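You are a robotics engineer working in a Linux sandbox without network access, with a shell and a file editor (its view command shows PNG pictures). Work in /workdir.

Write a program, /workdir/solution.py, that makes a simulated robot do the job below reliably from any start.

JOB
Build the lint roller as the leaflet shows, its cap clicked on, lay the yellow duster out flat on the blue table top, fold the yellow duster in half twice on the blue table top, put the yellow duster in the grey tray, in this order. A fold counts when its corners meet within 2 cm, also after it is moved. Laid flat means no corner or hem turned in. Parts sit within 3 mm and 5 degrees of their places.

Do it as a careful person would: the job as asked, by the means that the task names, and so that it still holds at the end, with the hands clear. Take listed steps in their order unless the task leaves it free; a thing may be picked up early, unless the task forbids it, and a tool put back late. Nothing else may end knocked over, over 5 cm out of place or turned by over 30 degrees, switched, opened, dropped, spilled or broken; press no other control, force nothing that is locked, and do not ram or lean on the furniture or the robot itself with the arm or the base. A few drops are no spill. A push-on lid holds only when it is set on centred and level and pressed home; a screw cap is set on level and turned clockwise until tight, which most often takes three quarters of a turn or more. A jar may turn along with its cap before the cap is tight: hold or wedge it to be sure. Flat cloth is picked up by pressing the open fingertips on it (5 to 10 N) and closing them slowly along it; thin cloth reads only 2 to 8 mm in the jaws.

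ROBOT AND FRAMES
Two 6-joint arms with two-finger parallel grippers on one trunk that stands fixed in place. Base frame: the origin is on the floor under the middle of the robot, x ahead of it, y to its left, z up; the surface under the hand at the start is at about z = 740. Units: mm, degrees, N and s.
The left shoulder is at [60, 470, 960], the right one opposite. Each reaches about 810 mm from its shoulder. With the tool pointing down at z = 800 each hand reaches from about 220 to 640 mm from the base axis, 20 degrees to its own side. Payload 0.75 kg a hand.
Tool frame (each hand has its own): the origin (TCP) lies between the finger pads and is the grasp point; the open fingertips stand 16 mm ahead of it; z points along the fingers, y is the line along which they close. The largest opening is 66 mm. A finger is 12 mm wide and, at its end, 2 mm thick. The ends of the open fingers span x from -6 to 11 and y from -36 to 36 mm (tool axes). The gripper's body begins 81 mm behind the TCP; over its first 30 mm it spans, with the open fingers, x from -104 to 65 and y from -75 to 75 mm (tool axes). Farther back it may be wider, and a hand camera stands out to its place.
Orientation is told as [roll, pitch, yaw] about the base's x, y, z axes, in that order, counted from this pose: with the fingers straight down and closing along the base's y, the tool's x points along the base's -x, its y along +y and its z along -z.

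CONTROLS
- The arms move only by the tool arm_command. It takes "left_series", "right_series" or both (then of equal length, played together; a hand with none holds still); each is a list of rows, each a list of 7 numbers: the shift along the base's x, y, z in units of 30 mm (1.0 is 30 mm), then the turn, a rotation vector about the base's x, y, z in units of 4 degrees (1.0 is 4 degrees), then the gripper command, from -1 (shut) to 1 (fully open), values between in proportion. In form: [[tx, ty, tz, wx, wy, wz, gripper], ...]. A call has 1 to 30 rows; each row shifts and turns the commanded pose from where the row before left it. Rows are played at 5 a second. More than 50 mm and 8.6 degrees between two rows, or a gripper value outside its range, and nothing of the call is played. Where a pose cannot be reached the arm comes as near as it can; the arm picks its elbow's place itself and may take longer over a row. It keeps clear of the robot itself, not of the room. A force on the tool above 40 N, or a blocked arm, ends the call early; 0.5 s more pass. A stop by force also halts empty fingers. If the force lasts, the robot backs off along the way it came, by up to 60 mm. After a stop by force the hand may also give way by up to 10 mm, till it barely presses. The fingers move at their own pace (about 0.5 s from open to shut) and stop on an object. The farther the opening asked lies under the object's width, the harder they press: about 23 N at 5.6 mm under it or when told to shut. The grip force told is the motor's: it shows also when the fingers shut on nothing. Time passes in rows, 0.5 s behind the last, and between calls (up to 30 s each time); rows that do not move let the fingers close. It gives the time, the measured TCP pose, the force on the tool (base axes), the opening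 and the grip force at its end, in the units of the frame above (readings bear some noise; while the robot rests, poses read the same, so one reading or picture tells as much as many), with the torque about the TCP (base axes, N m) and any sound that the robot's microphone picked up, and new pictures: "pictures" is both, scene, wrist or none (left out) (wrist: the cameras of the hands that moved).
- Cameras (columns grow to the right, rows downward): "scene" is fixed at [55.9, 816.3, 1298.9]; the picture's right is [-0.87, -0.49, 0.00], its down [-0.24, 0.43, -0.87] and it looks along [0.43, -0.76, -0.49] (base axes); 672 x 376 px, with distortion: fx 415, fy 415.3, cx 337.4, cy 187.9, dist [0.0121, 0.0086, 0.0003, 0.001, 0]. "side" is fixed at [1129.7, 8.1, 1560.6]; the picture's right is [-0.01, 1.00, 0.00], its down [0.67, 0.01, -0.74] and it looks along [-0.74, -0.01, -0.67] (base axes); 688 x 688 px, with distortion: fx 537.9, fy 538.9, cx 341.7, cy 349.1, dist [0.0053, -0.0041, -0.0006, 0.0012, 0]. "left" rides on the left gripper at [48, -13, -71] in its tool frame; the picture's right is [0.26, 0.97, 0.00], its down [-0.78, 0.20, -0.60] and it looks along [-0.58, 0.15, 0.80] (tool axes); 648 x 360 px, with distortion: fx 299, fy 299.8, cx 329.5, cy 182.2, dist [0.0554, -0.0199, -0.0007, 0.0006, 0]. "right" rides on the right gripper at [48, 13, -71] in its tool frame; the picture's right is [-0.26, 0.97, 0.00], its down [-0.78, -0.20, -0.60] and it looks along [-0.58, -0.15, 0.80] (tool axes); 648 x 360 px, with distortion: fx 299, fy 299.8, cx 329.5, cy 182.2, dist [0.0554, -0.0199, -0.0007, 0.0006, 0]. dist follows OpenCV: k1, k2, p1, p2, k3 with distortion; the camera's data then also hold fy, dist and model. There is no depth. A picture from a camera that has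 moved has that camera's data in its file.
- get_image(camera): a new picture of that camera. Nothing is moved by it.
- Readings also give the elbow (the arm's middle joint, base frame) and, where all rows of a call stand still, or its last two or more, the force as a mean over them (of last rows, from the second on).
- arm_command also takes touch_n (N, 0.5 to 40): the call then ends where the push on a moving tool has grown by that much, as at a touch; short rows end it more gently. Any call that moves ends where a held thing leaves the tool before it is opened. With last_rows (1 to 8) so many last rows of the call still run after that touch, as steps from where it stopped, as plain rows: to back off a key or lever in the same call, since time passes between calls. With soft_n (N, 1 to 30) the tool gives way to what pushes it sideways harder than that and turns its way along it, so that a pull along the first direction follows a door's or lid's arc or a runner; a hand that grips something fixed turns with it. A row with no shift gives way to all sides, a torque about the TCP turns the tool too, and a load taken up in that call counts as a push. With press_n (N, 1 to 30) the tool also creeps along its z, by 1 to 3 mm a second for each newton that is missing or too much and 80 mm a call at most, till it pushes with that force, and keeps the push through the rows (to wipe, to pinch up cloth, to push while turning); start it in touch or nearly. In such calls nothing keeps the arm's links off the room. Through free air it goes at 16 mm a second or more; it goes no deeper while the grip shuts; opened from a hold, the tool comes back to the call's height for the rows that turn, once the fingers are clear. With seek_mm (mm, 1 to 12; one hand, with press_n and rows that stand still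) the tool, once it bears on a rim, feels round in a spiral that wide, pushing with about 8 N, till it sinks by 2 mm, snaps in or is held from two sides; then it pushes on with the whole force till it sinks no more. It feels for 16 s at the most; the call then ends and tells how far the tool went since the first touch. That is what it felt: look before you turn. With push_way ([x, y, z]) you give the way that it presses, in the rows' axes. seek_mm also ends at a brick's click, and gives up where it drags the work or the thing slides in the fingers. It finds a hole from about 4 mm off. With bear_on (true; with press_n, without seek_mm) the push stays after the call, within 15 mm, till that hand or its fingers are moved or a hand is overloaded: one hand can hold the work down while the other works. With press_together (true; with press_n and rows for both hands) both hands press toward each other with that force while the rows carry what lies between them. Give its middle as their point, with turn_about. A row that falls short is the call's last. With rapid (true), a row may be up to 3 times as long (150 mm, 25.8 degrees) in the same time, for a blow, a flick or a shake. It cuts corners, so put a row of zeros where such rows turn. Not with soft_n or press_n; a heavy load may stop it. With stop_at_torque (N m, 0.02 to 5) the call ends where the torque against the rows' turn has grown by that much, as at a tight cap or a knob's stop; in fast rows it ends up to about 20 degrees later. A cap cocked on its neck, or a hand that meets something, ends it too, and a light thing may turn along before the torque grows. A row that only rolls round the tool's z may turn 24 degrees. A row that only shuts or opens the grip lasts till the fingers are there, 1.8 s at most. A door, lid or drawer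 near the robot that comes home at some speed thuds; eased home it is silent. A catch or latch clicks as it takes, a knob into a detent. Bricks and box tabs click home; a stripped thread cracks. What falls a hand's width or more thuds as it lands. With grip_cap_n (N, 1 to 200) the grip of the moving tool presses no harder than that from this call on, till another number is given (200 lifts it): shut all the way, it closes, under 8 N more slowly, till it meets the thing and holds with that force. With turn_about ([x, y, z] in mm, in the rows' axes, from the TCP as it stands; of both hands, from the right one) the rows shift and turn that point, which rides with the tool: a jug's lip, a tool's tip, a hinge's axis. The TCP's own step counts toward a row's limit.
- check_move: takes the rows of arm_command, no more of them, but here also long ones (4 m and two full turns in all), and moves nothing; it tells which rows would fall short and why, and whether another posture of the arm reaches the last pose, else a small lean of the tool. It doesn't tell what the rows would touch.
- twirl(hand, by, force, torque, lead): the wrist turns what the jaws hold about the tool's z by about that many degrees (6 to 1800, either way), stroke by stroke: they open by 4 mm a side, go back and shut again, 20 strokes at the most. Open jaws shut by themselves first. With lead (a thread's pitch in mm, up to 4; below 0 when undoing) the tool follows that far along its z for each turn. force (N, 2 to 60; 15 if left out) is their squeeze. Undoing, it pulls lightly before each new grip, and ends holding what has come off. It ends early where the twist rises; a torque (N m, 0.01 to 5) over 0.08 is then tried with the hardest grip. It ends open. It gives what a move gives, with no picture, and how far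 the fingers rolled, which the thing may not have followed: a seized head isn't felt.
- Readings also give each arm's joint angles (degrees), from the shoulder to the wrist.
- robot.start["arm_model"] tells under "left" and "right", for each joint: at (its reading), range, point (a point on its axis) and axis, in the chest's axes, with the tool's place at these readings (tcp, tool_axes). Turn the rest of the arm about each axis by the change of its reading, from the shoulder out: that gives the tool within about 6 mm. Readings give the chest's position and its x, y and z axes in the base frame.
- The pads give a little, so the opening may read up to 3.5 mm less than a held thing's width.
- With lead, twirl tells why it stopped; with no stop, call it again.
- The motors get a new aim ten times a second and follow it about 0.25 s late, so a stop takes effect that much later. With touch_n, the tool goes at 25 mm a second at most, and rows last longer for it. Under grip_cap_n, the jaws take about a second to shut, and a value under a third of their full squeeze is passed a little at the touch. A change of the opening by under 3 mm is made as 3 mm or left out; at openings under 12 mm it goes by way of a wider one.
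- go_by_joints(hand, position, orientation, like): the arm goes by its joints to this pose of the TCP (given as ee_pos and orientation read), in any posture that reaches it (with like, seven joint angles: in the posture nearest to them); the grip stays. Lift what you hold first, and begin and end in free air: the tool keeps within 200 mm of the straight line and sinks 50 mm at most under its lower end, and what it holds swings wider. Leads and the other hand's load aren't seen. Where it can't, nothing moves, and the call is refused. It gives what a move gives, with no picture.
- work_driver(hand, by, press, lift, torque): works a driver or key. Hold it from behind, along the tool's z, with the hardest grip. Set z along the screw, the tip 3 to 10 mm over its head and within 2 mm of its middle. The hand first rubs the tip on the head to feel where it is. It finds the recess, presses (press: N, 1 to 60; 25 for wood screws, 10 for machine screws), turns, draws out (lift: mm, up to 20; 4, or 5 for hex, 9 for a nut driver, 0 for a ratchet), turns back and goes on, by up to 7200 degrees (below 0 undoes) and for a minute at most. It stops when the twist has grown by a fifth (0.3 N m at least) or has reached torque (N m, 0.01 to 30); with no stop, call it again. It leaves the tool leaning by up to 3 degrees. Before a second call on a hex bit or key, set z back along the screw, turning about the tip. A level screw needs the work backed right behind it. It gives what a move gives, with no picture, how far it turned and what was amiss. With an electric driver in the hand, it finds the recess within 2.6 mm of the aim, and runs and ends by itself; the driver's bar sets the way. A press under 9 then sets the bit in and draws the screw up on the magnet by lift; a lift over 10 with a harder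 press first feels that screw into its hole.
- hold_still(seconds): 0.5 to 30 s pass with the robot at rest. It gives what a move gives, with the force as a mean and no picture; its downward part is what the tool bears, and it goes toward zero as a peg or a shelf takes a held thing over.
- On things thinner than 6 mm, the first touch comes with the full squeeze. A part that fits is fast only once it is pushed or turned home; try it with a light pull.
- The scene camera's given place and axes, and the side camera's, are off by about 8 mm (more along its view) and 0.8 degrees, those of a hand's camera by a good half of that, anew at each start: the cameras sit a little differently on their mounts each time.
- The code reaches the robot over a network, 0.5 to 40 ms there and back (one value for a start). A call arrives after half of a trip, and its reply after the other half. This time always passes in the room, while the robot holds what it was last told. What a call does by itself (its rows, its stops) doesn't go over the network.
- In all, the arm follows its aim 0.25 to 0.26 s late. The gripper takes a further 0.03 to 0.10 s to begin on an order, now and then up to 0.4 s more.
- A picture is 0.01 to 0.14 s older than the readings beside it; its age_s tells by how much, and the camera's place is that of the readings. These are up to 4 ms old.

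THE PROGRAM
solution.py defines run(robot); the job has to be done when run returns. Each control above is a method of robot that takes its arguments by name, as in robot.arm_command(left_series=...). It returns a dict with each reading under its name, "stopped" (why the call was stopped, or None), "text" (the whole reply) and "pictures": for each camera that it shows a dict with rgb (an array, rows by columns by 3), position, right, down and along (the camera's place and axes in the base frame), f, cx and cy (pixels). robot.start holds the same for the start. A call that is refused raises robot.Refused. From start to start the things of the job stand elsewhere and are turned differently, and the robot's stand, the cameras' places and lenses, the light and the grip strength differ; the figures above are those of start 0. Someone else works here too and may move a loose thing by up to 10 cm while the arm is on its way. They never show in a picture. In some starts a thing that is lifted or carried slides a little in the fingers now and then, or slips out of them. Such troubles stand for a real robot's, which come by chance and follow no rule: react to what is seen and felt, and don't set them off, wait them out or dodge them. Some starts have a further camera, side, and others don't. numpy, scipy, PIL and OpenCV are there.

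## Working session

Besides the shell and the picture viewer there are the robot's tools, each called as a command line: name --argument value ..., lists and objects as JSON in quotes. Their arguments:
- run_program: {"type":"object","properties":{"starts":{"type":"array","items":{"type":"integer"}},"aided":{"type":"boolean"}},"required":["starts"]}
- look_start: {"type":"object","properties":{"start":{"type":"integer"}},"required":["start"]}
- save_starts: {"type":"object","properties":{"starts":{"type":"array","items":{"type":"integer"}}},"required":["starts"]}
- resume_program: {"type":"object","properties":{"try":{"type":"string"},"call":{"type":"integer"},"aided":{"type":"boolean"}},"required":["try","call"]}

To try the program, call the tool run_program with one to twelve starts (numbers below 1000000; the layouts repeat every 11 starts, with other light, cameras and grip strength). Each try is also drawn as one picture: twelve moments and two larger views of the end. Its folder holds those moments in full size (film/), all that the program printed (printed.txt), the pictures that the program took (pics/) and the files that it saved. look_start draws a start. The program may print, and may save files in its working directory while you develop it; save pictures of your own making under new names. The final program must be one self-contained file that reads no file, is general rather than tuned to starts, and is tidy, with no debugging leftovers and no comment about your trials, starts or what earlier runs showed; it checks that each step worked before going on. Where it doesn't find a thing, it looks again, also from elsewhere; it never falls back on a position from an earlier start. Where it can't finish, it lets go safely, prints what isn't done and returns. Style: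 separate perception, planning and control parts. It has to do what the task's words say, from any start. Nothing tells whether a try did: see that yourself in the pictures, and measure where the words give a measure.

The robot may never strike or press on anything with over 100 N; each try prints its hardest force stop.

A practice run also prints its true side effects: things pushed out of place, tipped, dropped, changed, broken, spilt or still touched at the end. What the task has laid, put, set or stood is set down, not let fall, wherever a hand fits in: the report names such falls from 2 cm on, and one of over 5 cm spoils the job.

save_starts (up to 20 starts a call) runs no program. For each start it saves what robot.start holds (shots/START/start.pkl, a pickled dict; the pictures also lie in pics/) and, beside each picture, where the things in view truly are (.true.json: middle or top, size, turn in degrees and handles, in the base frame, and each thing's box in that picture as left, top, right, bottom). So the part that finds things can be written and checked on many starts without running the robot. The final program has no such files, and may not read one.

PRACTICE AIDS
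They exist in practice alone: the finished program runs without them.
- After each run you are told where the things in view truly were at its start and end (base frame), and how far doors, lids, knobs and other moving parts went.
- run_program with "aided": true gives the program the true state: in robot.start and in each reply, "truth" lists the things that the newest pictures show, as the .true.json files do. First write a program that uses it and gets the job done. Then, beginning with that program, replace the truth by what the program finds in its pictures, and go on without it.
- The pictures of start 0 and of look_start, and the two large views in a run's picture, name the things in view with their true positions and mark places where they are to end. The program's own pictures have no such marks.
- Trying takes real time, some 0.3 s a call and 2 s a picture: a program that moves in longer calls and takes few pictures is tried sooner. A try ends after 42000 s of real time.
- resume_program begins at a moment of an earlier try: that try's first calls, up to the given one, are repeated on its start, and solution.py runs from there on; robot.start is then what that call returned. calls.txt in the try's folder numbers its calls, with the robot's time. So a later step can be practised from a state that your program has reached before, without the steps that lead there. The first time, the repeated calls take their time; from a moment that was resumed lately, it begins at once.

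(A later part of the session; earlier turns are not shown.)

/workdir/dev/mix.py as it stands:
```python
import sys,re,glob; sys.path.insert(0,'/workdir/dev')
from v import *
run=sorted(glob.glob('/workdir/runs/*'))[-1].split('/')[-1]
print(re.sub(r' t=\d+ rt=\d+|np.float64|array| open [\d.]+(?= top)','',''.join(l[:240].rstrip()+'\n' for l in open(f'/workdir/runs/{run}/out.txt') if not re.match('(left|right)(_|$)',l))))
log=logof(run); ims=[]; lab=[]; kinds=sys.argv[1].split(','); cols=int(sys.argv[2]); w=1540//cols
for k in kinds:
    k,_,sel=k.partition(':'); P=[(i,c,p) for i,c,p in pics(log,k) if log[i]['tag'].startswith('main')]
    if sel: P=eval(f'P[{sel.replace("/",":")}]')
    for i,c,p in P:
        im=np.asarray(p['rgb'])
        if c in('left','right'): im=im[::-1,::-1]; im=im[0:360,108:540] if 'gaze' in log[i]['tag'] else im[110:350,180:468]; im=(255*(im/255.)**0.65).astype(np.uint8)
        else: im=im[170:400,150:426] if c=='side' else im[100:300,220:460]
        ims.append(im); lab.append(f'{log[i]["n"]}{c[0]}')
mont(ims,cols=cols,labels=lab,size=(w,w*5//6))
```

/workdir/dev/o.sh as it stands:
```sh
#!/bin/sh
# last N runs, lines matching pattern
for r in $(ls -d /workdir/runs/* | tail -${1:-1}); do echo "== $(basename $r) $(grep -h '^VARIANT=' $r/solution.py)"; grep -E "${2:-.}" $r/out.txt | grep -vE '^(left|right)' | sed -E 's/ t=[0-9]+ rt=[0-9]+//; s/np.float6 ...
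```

View /workdir/view/m.png

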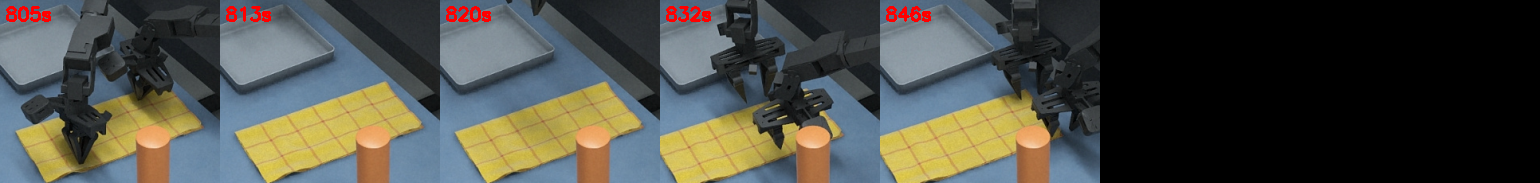

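```bash
cd /workdir; dev/o.sh 1 'overhangs|gathered|LOST|level|corner|flap|slip' | tail -30; cat src/j_folding.py
```

```text
== 082_start58 VARIANT=dict(steps='u2t',ck='080_start58/ck_fold1',centre=(400,-42))
  corner left [293.   39.5] [287.9  39. ]
  corner right [ 274.6 -135.2] [ 267.2 -134. ]
level left -3.3:67:1 -2.6:-6:1
level right 3.1:-68:1 2.2:12:1
  corner left [287.9  39. ] [288.7  36.9]
  corner right [ 267.2 -134. ] [ 268.3 -133.6]
  overhangs {'left': ([25.3,  9.5]), 'right': ([25.5, 26.9])} span 135
  gathered [0.0, 3.0] [([311.9,  14.9, 744.1]), ([ 296.2, -100.5,  743. ])]
LOST [0.0, 3.0]
SETBACK the duster has slipped out of the fingers


# ======================================================================================
# The job: folding the duster and putting it away
# ======================================================================================

# Carried corners come to lie this much farther than their flap is long, as one layer or two take up their slack.
FLAP_GAINS = {1: 0, 2: 4}
LANDING = [(-105, 124), (-69, 104), (-33, 64), (-15, 36), (0, 11)]
EDGE_PRESS = FIRM_PRESS


def look_at_rectangle(rig, centre, size, z=CLOTH_Z):
    """The corners of the duster, which has to lie near a place as a rectangle of a given length and width."""
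    aheads = (-130, 0, 130) if size[0] > 200 else (-70, 70)
    cloth = look_over(rig, "right", [centre + [ahead, 0] for ahead in aheads], 15, z)
    corners = cloth.corners()
    errors = np.sort(sides_of(corners))[::-1] - np.repeat(size, 2)
    c=duster(rig,tag=f'RECT {size} sides {sides_of(corners)} faults {np.array(rim_faults(cloth,corners))}'); note('GAPS',np.sort(norm(c[:,None,:2]-c[None,:,:2])[np.triu_indices(4,1)]).round()) #D
    if errors.max() > 22 or errors.min() < -18:
        raise Setback("the duster doesn't lie as it should")
    return corners


def see_corner(rig, hand, guess, ways, **options):
    """Where a hand's camera shows a corner of the duster whose sides run two given ways."""
    corner = find_corner(rig.look(hand, **options), guess, ways)
    note('  corner',hand,guess,corner) #D
    if corner is None:
        raise Setback("a corner of the duster doesn't show")
    return corner


def stance_at(rig, line, inward, tilt):
    poses = plan_edge_grip(rig.scene, rig.arms, line, inward, tilt)
    if poses is None:
        raise Setback("there is no room to take the duster's edge")
    return poses


def draw_ahead(rig, line, inward):
    """Slide an edge away from the robot's base until the hands can take it. Returns by how much."""
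    shift = too_near_by(line) * inward
    if norm(shift) > 8:
        poses = stance_at(rig, line.shifted(DRAW_DEPTH * inward), inward, 0)
        for hand in HANDS:
            rig.travel(hand, backed_off(poses[hand], 42), opening=PINCH_OPENING)
        touch_down(rig, poses)
        rig.move_all({hand: rig.pose(hand).shifted(at_height(shift, 0)) for hand in HANDS}, 4, **PRESS)
        rig.move_all({hand: backed_off(rig.pose(hand), 50) for hand in HANDS}, 10)
        duster(rig,tag='drawn ahead') #D
    return shift


def take_edge(rig, corners, facing, layers, margins):
    """Take the side of the duster that faces a given way at both its corners, with a flap between each hand's fingers.

    Returns the line between the hands, and for each hand the flap's length and the corner's distance to the side.
    """
    inward = unit(side_along(corners, -facing))
    ends = end_of(corners + draw_ahead(rig, grip_line(end_of(corners, -inward), margins), inward), -inward)
    ways = {hand: (inward, unit(line_through(ends).centre - ends[hand])) for hand in HANDS}

    def plan():
        return stance_at(rig, grip_line(ends, margins), inward, 1.5 * layers)

    for hand in HANDS:
        rig.travel(hand, backed_off(plan()[hand], 42), opening=PINCH_OPENING)
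        ends[hand] = see_corner(rig, hand, ends[hand], ways[hand])
    level(rig, touch_down(rig, plan(), 10))
    overhangs = {}
    for hand in HANDS:
        corner = see_corner(rig, hand, ends[hand], ways[hand], **FIRM_PRESS)
        overhangs[hand] = np.array(ways[hand]) @ (rig.tips(hand)[:2] + PINCH_OPENING / 2 * inward - corner)
    span = line_between(rig).span
    note('  overhangs',overhangs,'span %.0f'%span); duster(rig,tag=f'pressed {rig.tips("left")}') #D
    gather(rig, HANDS, PINCH_OPENING / 2 * inward, EDGE_PRESS)
    check_hold(rig)
    rig.lead({hand: [Pose(at_height(rig.tips(hand)[:2] - 12 * inward, TABLE_Z + 7), rig.pose(hand).R)] for hand in HANDS}, 4)
    for hand in HANDS:
        line = find_line(rig.look(hand), rig.tips(hand)[:2], inward, np.arange(18, 54, 0.5), CLOTH_Z + 2 * layers)
        note('  =FLAP',hand,overhangs[hand][0].round(),line and round(LINE_SPACING-line),LAST[0],'w',rig.width(hand),'h',round(rig.tips(hand)[2]-740)) #D
        if line is not None:
            overhangs[hand][0] = LINE_SPACING - line
    duster(rig,tag=f'shut {rig.tips("left")} {rig.tips("right")}') #D
    return line_between(rig)._replace(span=span), overhangs


def see_far_edge(rig, line, ends):
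    """Where the cameras show the ends of the edge that lies ahead of the hands, given roughly."""
    way, across = toward(line.angle - 90), toward(line.angle)
    views = {hand: rig.look(hand) for hand in HANDS}
    corner = find_corner(views["left"], ends["left"], (-way, -across))
    if corner is None:
        raise Setback("the duster's far corner doesn't show")
    right = ends["right"] + corner - ends["left"]
    edge = find_edge(views["right"], right - 12 * way + 35 * across, heading(-way), CLOTH_Z + 2)
    note('  far corner',ends['left'],corner,right,edge) #D
    return {"left": corner, "right": right if edge is None else right - (12 + edge) * way}


def lay_on(rig, line, overhangs, ends, gain):
    """Bring the carried edge down on the far edge, whose ends are roughly known, and let go. Returns them as seen."""
    way = toward(line.angle - 90)
    for step in LANDING:
        if rig.tips("left")[2] > TABLE_Z + 50:
            ends = see_far_edge(rig, line, ends)
        goal = landing_line(ends, overhangs, line.span, gain)
        rig.lead(goal.stops(toward(goal.angle - 90), [step]), 8, rest=0)
        duster(rig,tag=f'landing {rig.tips("left")} {rig.tips("right")}') #D
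    rig.lead(goal.stops(toward(goal.angle - 90), LANDING[-1:]), 8, rest=0)
    duster(rig,tag=f'landed {rig.tips("left")} {rig.tips("right")} {goal.end("left")} {goal.end("right")}') #D
    check_hold(rig)
    for h,side in SIDES.items(): #D
        v=rig.look(h); p=rig.tips(h)[:2]+12*way+(h=='right')*25*toward(line.angle); c=find_edge(v,p,heading(-way),CLOTH_Z+2); c=None if c is None else p-c*way; l=find_line(v,rig.tips(h)[:2],-way,np.arange(18,54,.5),CLOTH_Z+5) #D
        note('  =AT',h,'line',l,LAST[0],'short',None if c is None or l is None else round((c-rig.tips(h)[:2])@way+l-LINE_SPACING)) #D
    sweep_off(rig, HANDS, way)
    park(rig)
    return ends


def fold(rig, centre, layers):
    """Carry the near edge of the duster over onto its far edge. Returns the middle of the folded duster."""
    corners = look_at_rectangle(rig, centre, (CLOTH_SIZE, CLOTH_SIZE / layers))
    line, overhangs = take_edge(rig, corners, toward(180), layers, MARGINS[layers])
    # The duster is first drawn toward the robot, which brings its far edge within easy reach.
    way = toward(line.angle - 90)
    back = (DRAW_BACK - line.centre[0]) / way[0]
    rig.lead(line.stops(way, [(0, 45), (-15, 110), (back, 110), (back + 90, 122)]), 12)
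    check_hold(rig)
    checkpoint(rig,f'upright{layers}'); note(line,overhangs); duster(rig,tag='upright') #D
    ends = {hand: line.end(hand) + (back + 312 - FLAP) * way + side * overhangs[hand][1] * toward(line.angle)
            for hand, side in SIDES.items()}
    return line_through(lay_on(rig, line, overhangs, ends, FLAP_GAINS[layers])).centre - CLOTH_SIZE / 4 * way


def turn_strip(rig, centre):
    """Slide the once folded duster round on the table until it points away from the robot. Returns its middle."""
    corners = look_at_rectangle(rig, centre, (CLOTH_SIZE, CLOTH_SIZE / 2))
    plan = plan_turn(rig.scene, rig.arms, Line(corners.mean(0), heading(side_along(corners, toward(90))), CLOTH_SIZE))
    if plan is None:
        raise Setback("there is no room to turn the duster")
    centre, stops = plan
    note('turn to',centre,round(LAST[0])) #D
    poses = {hand: within_reach(rig.arms[hand], *stops[hand][0]) for hand in HANDS}
    for hand in HANDS:
        rig.travel(hand, backed_off(poses[hand], 42), opening=SHUT)
    touch_down(rig, poses)
    rig.lead({hand: stops[hand][1:] for hand in HANDS}, 6, rest=0, **PRESS)
    duster(rig,tag='turned') #D
    unload(rig, HANDS, PRESS)
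    bring_to_height(rig, HANDS, 45)
    park(rig, HANDS[::-1])
    return centre


def sweep_off(rig, hands, way):
    """Let go of standing flaps, and stroke them flat along a way."""
    rig.move_all({hand: rig.pose(hand).shifted(at_height(8 * way, 0)) for hand in hands}, 2.7, rest=0, opening=14, gradually=True)
    [rig.look(h) for h in hands] #D
    for shift, pace in ((at_height(SWEEP * way, 0), 4), (60 * UP, 10)):
        rig.lead({hand: [Pose(rig.tips(hand) + shift, rig.pose(hand).R)] for hand in hands}, pace, rest=0)
        [rig.look(h) for h in hands]; note('  swept',[rig.tips(h) for h in hands]) #D


def put_in_tray(rig, centre):
    """Take the folded duster by the fold that faces the tray, and draw it in over the tray's wall."""
    locate_tray(rig)
    tray = rig.scene.tray
    way = -tray.R[:2, 1]
    for _ in range(4):
        corners = look_at_rectangle(rig, centre, (CLOTH_SIZE / 2,) * 2, CLOTH_Z + 6)
        inward = unit(side_along(corners, -way))
        pose = edge_stance(corners[np.argsort(corners @ inward)[:2]].mean(0), inward, 7, heading(inward) - 90, 0)
        if not suits(rig.scene, rig.arms["right"], pose):
            raise Setback("there is no room to take the folded duster")
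        rig.travel("right", pose.shifted(50 * UP), opening=PINCH_OPENING)
        touch_down(rig, {"right": pose}, 16)
        rig.look('right',**PRESS) #D
        gather(rig, ["right"], PINCH_OPENING / 2 * inward)
        rig.look('right'); gaps(rig,f'scooped {rig.width("right")}') #D
        if 2.5 < rig.width("right") < 9:
            break
        sweep_off(rig, ["right"], -inward)
    else:
        raise Setback("the folded duster can't be picked up")
    first, last = rig.tips("right")[:2], tray.p[:2] + (CLOTH_SIZE / 4 - FLAP + 5) * way
    rig.lead({"right": [stop(*place, TABLE_Z + height, heading(way) + 90) for place, height in (
        (first + 15 * way, 35), (first + 45 * way, 58), (last - 110 * way, 58), (last - 60 * way, 45), (last, 26))]}, 10)
    check_hold(rig, ["right"])
    gaps(rig,'in') #D
    sweep_off(rig, ["right"], way)
    corners = look_at_rectangle(rig, tray.p[:2], (CLOTH_SIZE / 2,) * 2, TRAY_FLOOR + 8)
    note('INTRAY',corners-tray.p[:2]) #D
    if not rig.scene.in_tray(corners, 0):
        raise Setback("the duster doesn't lie within the tray")


# ======================================================================================
# The job as a whole
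# ======================================================================================

STEPS = ("build the lint roller", "lay the duster out flat", "fold the duster twice", "put the duster in the tray")


def do_job(rig):
    """Does the job, and yields from time to time how many of its steps stand done."""
    survey(rig)
    checkpoint(rig,'survey') #D
    build_roller(rig)
    for _ in range(8):
        yield 1
        try:
            budget() #D
            locate_tray(rig)
            centre = Spreading(rig).run()
            checkpoint(rig,'flat'); note(centre) #D
            yield 2
            centre = fold(rig, centre, 1)
            checkpoint(rig,'fold1'); note(centre) #D
            centre = turn_strip(rig, centre)
            checkpoint(rig,'turned'); note(centre) #D
            centre = fold(rig, centre, 2)
            checkpoint(rig,'fold2'); note(centre) #D
            yield 3
            put_in_tray(rig, centre)
            yield 4
            return
        except Setback as setback:
            print(f"Spreading the duster anew: {setback}.")
            clear_hands(rig)
    raise Failure("the duster keeps going astray")


def run(robot):
    rig, done = Rig(robot), 0
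    try:
        for done in do_job(rig):
            continue
    except (Failure, Setback, robot.Refused) as reason:
        print(f"Giving up: {reason}. Not done: {'; '.join(STEPS[done:])}.")
    if rig.held[BUILDER] is not None:
        let_go(rig)
    clear_hands(rig)
```

```bash
cd /workdir; cat src/i_*.py; cat dev/x_n1.py; cat lay.sh; cat dev/o.sh dev/p.sh
```

```text
# ======================================================================================
# The job: handling the duster
# ======================================================================================

PRESS = {"press_n": 8, "push_way": [0.0, 0.0, -1.0]}
FIRM_PRESS = {**PRESS, "press_n": 14}
# While they press, the fingertips creep away from the shoulder by about this much for each newton.
CREEP = 0.55
# What the jaws read on a pleat lies below this for one layer of cloth, and above it for two.
ONE_LAYER = 3.1


def stop(x, y, z, azimuth=0.0, lean=0.0):
    return Pose(np.array([x, y, z], float), tool_axes(azimuth, lean))


def gaze(rig, hand, targets, distance, azimuth):
    """Views of those points of the table that the hand can look at."""
    views = []
    for target in targets:
        pose = plan_gaze(rig.scene, rig.arms[hand], target, distance, azimuth)
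        if pose is None: note('no gaze',hand,target) #D
        if pose is not None:
            rig.travel(hand, pose, opening=OPEN)
            views.append(rig.look(hand))
            views[-1].mask(rig.scene.blocks())
    return views


def look_over(rig, hand, targets, azimuth, z=CLOTH_Z):
    """The duster's silhouette, from views of the targets or else of the whole table."""
    views = gaze(rig, hand, targets, 400, azimuth)
    cloth = Silhouette(views, *CLOTH_AREA, 2.0, z)
    if cloth.area < 3000:
        views += gaze(rig, hand, [(x, -SIDES[hand] * y) for y in (0, 350) for x in (260, 400, 540)], 400, azimuth)
        cloth = Silhouette(views, *CLOTH_AREA, 2.0, z)
    show(cloth,'over') #D
    if cloth.area < 3000:
        raise Setback("the duster isn't in sight")
    return cloth


def holds_cloth(rig, hand):
    return rig.openings[hand] == SHUT and rig.width(hand) > 0.5


def check_hold(rig, hands=HANDS):
    if not all(holds_cloth(rig, hand) for hand in hands):
        note('LOST',[rig.width(h) for h in hands]) #D
        raise Setback("the duster has slipped out of the fingers")


def line_between(rig):
    return line_through({hand: rig.tips(hand) for hand in HANDS})


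def creep(rig, hand, press):
    """How far a press on the table drives a hand's fingertips away from its shoulder."""
    return at_height(CREEP * press["press_n"] * toward(rig.arms[hand].outward(rig.tips(hand))), 0)


def touch_down(rig, poses, rise=8):
    """Bring the fingertips from just above down on the cloth; from the given rise on, they feel their way.

    Returns the places over which they began to feel.
    """
    poses = {hand: pose.shifted(rise * UP - creep(rig, hand, PRESS) / 2) for hand, pose in poses.items()}
    for more in (16, 4):
        rig.move_all({hand: pose.shifted(more * UP) for hand, pose in poses.items()}, 8, rest=0)
    for hand, pose in poses.items():
        rig.settle(hand, pose, 1.5, 3)
    places = {hand: rig.tips(hand) for hand in poses}
    rig.grip(poses, None, 8 + rise // 4, grip_cap_n=200, **PRESS)
    return places


def rolled(pose, by):
    """A pose turned about the level line that runs between its fingertips."""
    return tips_at(pose.to_world(TIPS), rot(by * unit(np.cross(pose.R[:, 1], UP))) @ pose.R)


def level(rig, places):
    """Press firmly at given places, and roll the hands until both their fingertips bear.

    A fingertip that only touches moves just the top layer.
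    """
    rig.play({hand: [rig.pose(hand).shifted(creep(rig, hand, PRESS) - creep(rig, hand, FIRM_PRESS))] for hand in places},
             4, **FIRM_PRESS)
    steps = dict.fromkeys(places, 0.0)
    log={h:[] for h in places} #D
    for _ in range(10):
        paths = {}
        for hand, place in places.items():
            torque, last = rig.torque(hand) @ unit(np.cross(rig.pose(hand).R[:, 1], UP)), steps[hand]
            miss, roll = at_height(place - rig.tips(hand), 0), 0.0
            log[hand].append(f'{np.degrees(np.arcsin(rig.pose(hand).R[2,1])):.1f}:{torque*100:.0f}:{norm(miss):.0f}') #D
            if abs(torque) > (0.14 if abs(last) != 0.2 else 0.25):
                roll = steps[hand] = np.sign(torque) * (max(abs(last) / 2, 0.2) if last * torque < 0 else abs(last) or 0.8)
            if roll or norm(miss) > 3:
                paths[hand] = [rolled(rig.pose(hand), roll).shifted(0.7 * miss * (norm(miss) > 2))]
        if not paths:
            break
        rig.play(dict.fromkeys(places, []) | paths, 2, **FIRM_PRESS)
    for h,l in log.items(): note('level',h,' '.join(l)) #D


def gather(rig, hands, shift=(0, 0), press=PRESS):
    """Close the pressing fingertips along the cloth while the hands shift, and take the press off them."""
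    shares = np.linspace(0, 1, 13)[1:]
    paths = {hand: [rig.pose(hand).shifted(share * at_height(shift, 0)) for share in shares] for hand in hands}
    stopped = rig.play(paths, 0, SHUT, gradually=True, **press)
    rig.grip(hands, SHUT, 4 if stopped else 2)
    note('  gathered',[rig.width(h) for h in hands],[rig.tips(h) for h in hands]) #D
    unload(rig, hands, press)


def unload(rig, hands, press):
    """Raise pressing fingertips just off the table, without letting them slide as the arms relax."""
    places = {hand: rig.tips(hand) for hand in hands}
    for _ in range(4):
        rig.move_all({hand: rig.pose(hand).shifted(at_height(places[hand] - rig.tips(hand), 6) + creep(rig, hand, press) / 4)
                      for hand in hands}, rest=0)


def pinch(rig, hand, pose):
    """Pinch up a pleat of cloth. Returns whether the fingers hold it."""
    rig.travel(hand, pose.shifted(45 * UP), opening=PINCH_OPENING)
    touch_down(rig, {hand: pose})
    a=rig.pose(hand); f=rig.force(hand)[2] #D
    gather(rig, [hand])
    note('pinch',hand,pose.to_world(TIPS)[:2],'az',round(wrap(heading(pose.R[:,1])-90)),'lean',round(lean_of(pose)),a.p-pose.p,'F',f,'w',rig.width(hand)) #D
    return holds_cloth(rig, hand)


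def take_tip(rig, hand, tip, way, azimuths=None):
    """Look closely at a tip of the duster that points a given way, and pinch it."""
    arm = rig.arms[hand]
    outward = arm.outward(tip)
    for attempt in range(3):
        targets = [tip - 20 * way + ahead * toward(outward) for ahead in (-35, 35)]
        near = Silhouette(gaze(rig, hand, targets, 240, outward), tip - 120, tip + 120, 1.0)
        rim = near.rim[near.sure & (norm(near.rim - tip) < 60)]
        if not len(rim):
            show(near,'nothing') #D
            break
        tip = rim[(rim @ way).argmax()]
        pose = plan_pinch(rig.scene, arm, near, tip - 10 * attempt * way,
                          outward + np.arange(-110, 111, 10) if azimuths is None else azimuths)
        show(near,'near',[tip]+([] if pose is None else [pose.to_world(TIPS+[0,y,0])[:2] for y in (-23,23)])) #D
        if pose is None:
            break
        if pinch(rig, hand, pose):
            return
    note('take_tip failed',hand) #D
    raise Setback("a tip of the duster can't be pinched")


def release(rig, hands, opening=PINCH_OPENING):
    """Open the fingers slowly and draw them off the cloth."""
    rig.grip(hands, opening, 1 + int(opening / 6.5), gradually=True)
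    rig.move_all({hand: backed_off(rig.pose(hand), 80) for hand in hands}, 12)


def bring_to_height(rig, hands, height):
    rig.lead({hand: [Pose(at_height(rig.tips(hand), TABLE_Z + height), rig.pose(hand).R)] for hand in hands}, 15)


def clear_hands(rig):
    """Set down what the hands still hold of the duster, and take them out of the way."""
    holding_hands = [hand for hand in HANDS if holds_cloth(rig, hand)]
    if holding_hands:
        bring_to_height(rig, holding_hands, 45)
        release(rig, holding_hands)
    park(rig, sorted(HANDS, key=lambda hand: -rig.tips(hand)[2]))


def tauten(rig, most):
    """Move the hands apart until the cloth pulls at them. Returns the span at which it is just straight."""
    pulls = []
    while line_between(rig).span < most:
        along = at_height(toward(line_between(rig).angle), 0)
        rig.play({hand: [rig.pose(hand).shifted(4 * side * along)] for hand, side in SIDES.items()}, 0)
        check_hold(rig)
        pulls.append((rig.force("right") - rig.force("left")) @ along / 2)
        if len(pulls) > 2 and pulls[-1] > min(pulls[1:]) + 3 or len(pulls) > 60:
            break
    note('  pulls',round(line_between(rig).span),np.array(pulls[-12:])) #D
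    return line_between(rig).span - 6


# ======================================================================================
# The job: spreading the duster
# ======================================================================================

class Spreading:
    """Brings the duster from a heap to lie flat.

    The tail of a cloth that was hung up and then drawn out along the table is one of its corners,
    and the hem across from one that is held straight hangs free. So each grip leads to a better one.
    """

    def __init__(self, rig):
        self.rig = rig
        self.near, self.middle = plan_ground(rig.scene)
        self.by_hem = False

    def both(self, *places):
        """Lead both hands through places: how far from the near side, at which height, how far apart."""
        def stop_for(side, x, z, span):
            turn, lean = (90, leans_apart(span)[0]) if self.by_hem else (25, 0)
            return stop(self.near + x, self.middle + side * span / 2, TABLE_Z + z, -side * turn, lean)

        places = np.vstack([places[:1]] + [np.linspace(a, b, 4)[1:] for a, b in zip(places, places[1:])])
        stops = {hand: [stop_for(side, *place) for place in places] for hand, side in SIDES.items()}
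        stops["left"] = [given_room(self.rig.scene, self.rig.arms["left"], place, np.array([0, -1, 0]))
                         for place in stops["left"]]
        self.rig.lead(stops)
        check_hold(self.rig)

    def hang_up(self):
        """Lift the duster clear of the table and straighten it between the hands. Returns their span."""
        rig, span = self.rig, np.clip(line_between(self.rig).span - 15, 210, 290 if self.by_hem else 230)
        bring_to_height(rig, HANDS, 140)
        self.both((150, 280, span), (150, 390, span))
        span=tauten(rig, 375); duster(rig,tag=f'taut {span:.0f}'); return span #D
        return tauten(rig, 375)

    def look(self, *aheads):
        return look_over(self.rig, "right", [(self.near + ahead, self.middle - 20) for ahead in aheads], 15)

    def take_heap(self):
        """Take the duster by the right hand at the first of its tips that can be pinched."""
        for turn in (0, 60, -60, 130, -130):
            heap = self.look(70, 210, 350)
            way = toward(self.rig.arms["right"].outward(heap.centre()) + 180 + turn)
            try:
                return take_tip(self.rig, "right", heap.tip(way), way)
            except Setback:
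                continue
        raise Setback("the duster can't be picked up")

    def draw_out(self):
        """Draw the duster out to the right by the right hand, and give its tail to the left hand."""
        rig, x, y = self.rig, self.near + 110, max(self.middle, -90)
        bring_to_height(rig, ["right"], 210)
        rig.lead({"right": [stop(x, y, 1130, 50), stop(x, y + 90, 1240, 55)]}, 35, rest=4)
        duster(rig,tag='hang') #D
        rig.lead({"right": [stop(x, y + 150, 1205, 55), stop(x, y + 60, 1060, 50), stop(x, y - 100, 920, 45),
                            stop(x, y - 270, 830, 45)]})
        duster(rig,tag='drawn') #D
        check_hold(rig, ["right"])
        strip = look_over(rig, "left", [(x, y + 160), (x, y + 20)], -80)
        hold = rig.tips("right")[:2]
        tail = strip.rim[norm(strip.rim - hold).argmax()]
        take_tip(rig, "left", tail, unit(tail - hold))

    def take_tail(self, span):
        """Draw the duster out toward the robot and give its tail to the right hand."""
        slack = np.clip(span - 60, 220, 280)
        self.both((350, 375, span), (320, 290, span), (195, 135, span), (90, 60, slack), (34, 18, slack))
        duster(self.rig,tag='toward') #D
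        release(self.rig, ["right"])
        take_tip(self.rig, "right", self.look(170, 310).tip(toward(-10)), toward(-10))
        self.by_hem = False

    def lay_free_hem(self, span):
        """Lay the lower part of the duster out on the near side, and let go of it."""
        self.both((-5, 355, span), (10, 335, span), (110, 295, span), (190, 262, span), (290, 165, span),
                  (280, 100, 250), (260, 22, 250))
        duster(self.rig,tag='away') #D
        release(self.rig, HANDS)
        park(self.rig, ["left"])

    def take_hem(self, cloth):
        """Take the duster's two near corners."""
        tips = {hand: cloth.tip(toward(180 - 45 * side)) for hand, side in SIDES.items()}
        line = line_through(tips)
        note('hem',*tips.values(),round(line.span)) #D
        if line.span < 200:
            raise Setback("the duster's hem doesn't lie open")
        for hand in HANDS[::-1]:
            take_tip(self.rig, hand, tips[hand], toward(line.angle + 90 - 45 * SIDES[hand]),
                     line.inward(hand) + (np.arange(-30, 31, 10) if line.span < 300 else np.zeros(1)))
        self.by_hem = True

    def lay_flat(self, span):
        """Lay the duster out toward the robot, and smooth the pleats out of the corners that were held."""
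        rig = self.rig
        self.both((400, 345, span), (392, 322, span), (340, 285, span), (215, 140, span), (120, 58, span), (56, 14, span))
        duster(rig,tag='laid') #D
        rig.grip(HANDS, SHUT, 8, **PRESS)
        rig.move_all({hand: rig.pose(hand).shifted([-PINCH_OPENING / 2 - 2, 0, 0]) for hand in HANDS}, 2.5,
                     rest=0, opening=PINCH_OPENING + 4, gradually=True, **PRESS)
        rig.move_all({hand: rig.pose(hand).shifted(80 * UP) for hand in HANDS}, 10)
        park(rig, ["left"])

    def is_flat(self, cloth):
        corners = cloth.corners()
        cut, stray = rim_faults(cloth, corners)
        duster(self.rig,tag=f'FLAT? sides {sides_of(corners)} cut {cut:.1f} stray {stray:.1f} area {cloth.area/350**2:.3f}') #D
        return np.abs(sides_of(corners) - CLOTH_SIZE - 3).max() < 13 and cut < 12 and stray < 9

    def run(self):
        """Returns the middle of the flat duster."""
        self.take_heap()
        self.draw_out()
        self.take_tail(self.hang_up())
        fresh = False
        for _ in range(9):
            span = self.hang_up()
            budget() #D
            if span > 355:
                self.take_tail(span)
                fresh = False
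            elif fresh and span > 312 and max(map(self.rig.width, HANDS)) < ONE_LAYER + 0.6:
                self.lay_flat(span)
                cloth = self.look(40, 175, 310)
                if self.is_flat(cloth):
                    return cloth.centre()
                self.take_hem(cloth)
                fresh = False
            else:
                self.lay_free_hem(span)
                self.take_hem(self.look(80, 210))
                fresh = True
        raise Setback("the duster doesn't come to lie flat")
def main(rig,spy):
    V=dict(ck='036_start58/ck_flat',steps='1u2t',centre=None); V.update(VARIANT); globals().update({k:v for k,v in V.items() if k.isupper()})
    restore(rig,f'/workdir/runs/{V["ck"]}.pkl'); centre=np.array(V['centre']) if V['centre'] else own(rig).mean(0)
    try:
        if 'p' in V['steps']:
            # push the flat duster forward by pinching its far part
            c=own(rig); ends=end_of(c,toward(0)); line=line_through({h:ends[h]+[-120,-14*SIDES[h]] for h in HANDS})
            poses={h:plan_stance(rig.scene,rig.arms[h],line.end(h),-90) for h in HANDS}
            for h in HANDS: rig.travel(h,backed_off(poses[h],42),opening=PINCH_OPENING)
            touch_down(rig,poses); rig.move_all({h:rig.pose(h).shifted([V.get('push',34),0,0]) for h in HANDS},4,**PRESS)
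            rig.move_all({h:backed_off(rig.pose(h),60) for h in HANDS},10); park(rig); checkpoint(rig,'flat'); centre=duster(rig,tag='pushed')[:,:2].mean(0)
        if '1' in V['steps']: centre=fold(rig,centre,1); checkpoint(rig,'fold1'); note(centre); gaps(rig,'=FOLD1')
        if 'u' in V['steps']: centre=turn_strip(rig,centre); checkpoint(rig,'turned'); note(centre); gaps(rig,'=TURNED')
        if '2' in V['steps']: centre=fold(rig,centre,2); checkpoint(rig,'fold2'); note(centre); gaps(rig,'=FOLD2')
        if 't' in V['steps']: put_in_tray(rig,centre); gaps(rig,'=TRAY')
    except Setback as e: note('SETBACK',e)
#!/bin/sh
cd /workdir; (echo "VARIANT=$1"; cat ${2:-dev/x_lay.py}) > dev/_v.py; ./mk.sh dev/_v.py
#!/bin/sh
# last N runs, lines matching pattern
for r in $(ls -d /workdir/runs/* | tail -${1:-1}); do echo "== $(basename $r) $(grep -h '^VARIANT=' $r/solution.py)"; grep -E "${2:-.}" $r/out.txt | grep -vE '^(left|right)' | sed -E 's/ t=[0-9]+ rt=[0-9]+//; s/np.float64//g; s/array//g; s/^\[[0-9]+\] //' | cut -c1-${3:-200}; done
#!/bin/sh
# picture + filtered log of last run
cd /workdir; python3 dev/mix.py "$1" "$2" | grep -E "${3:-.}" | sed -E 's/  +/ /g' | cut -c1-${4:-200}
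```

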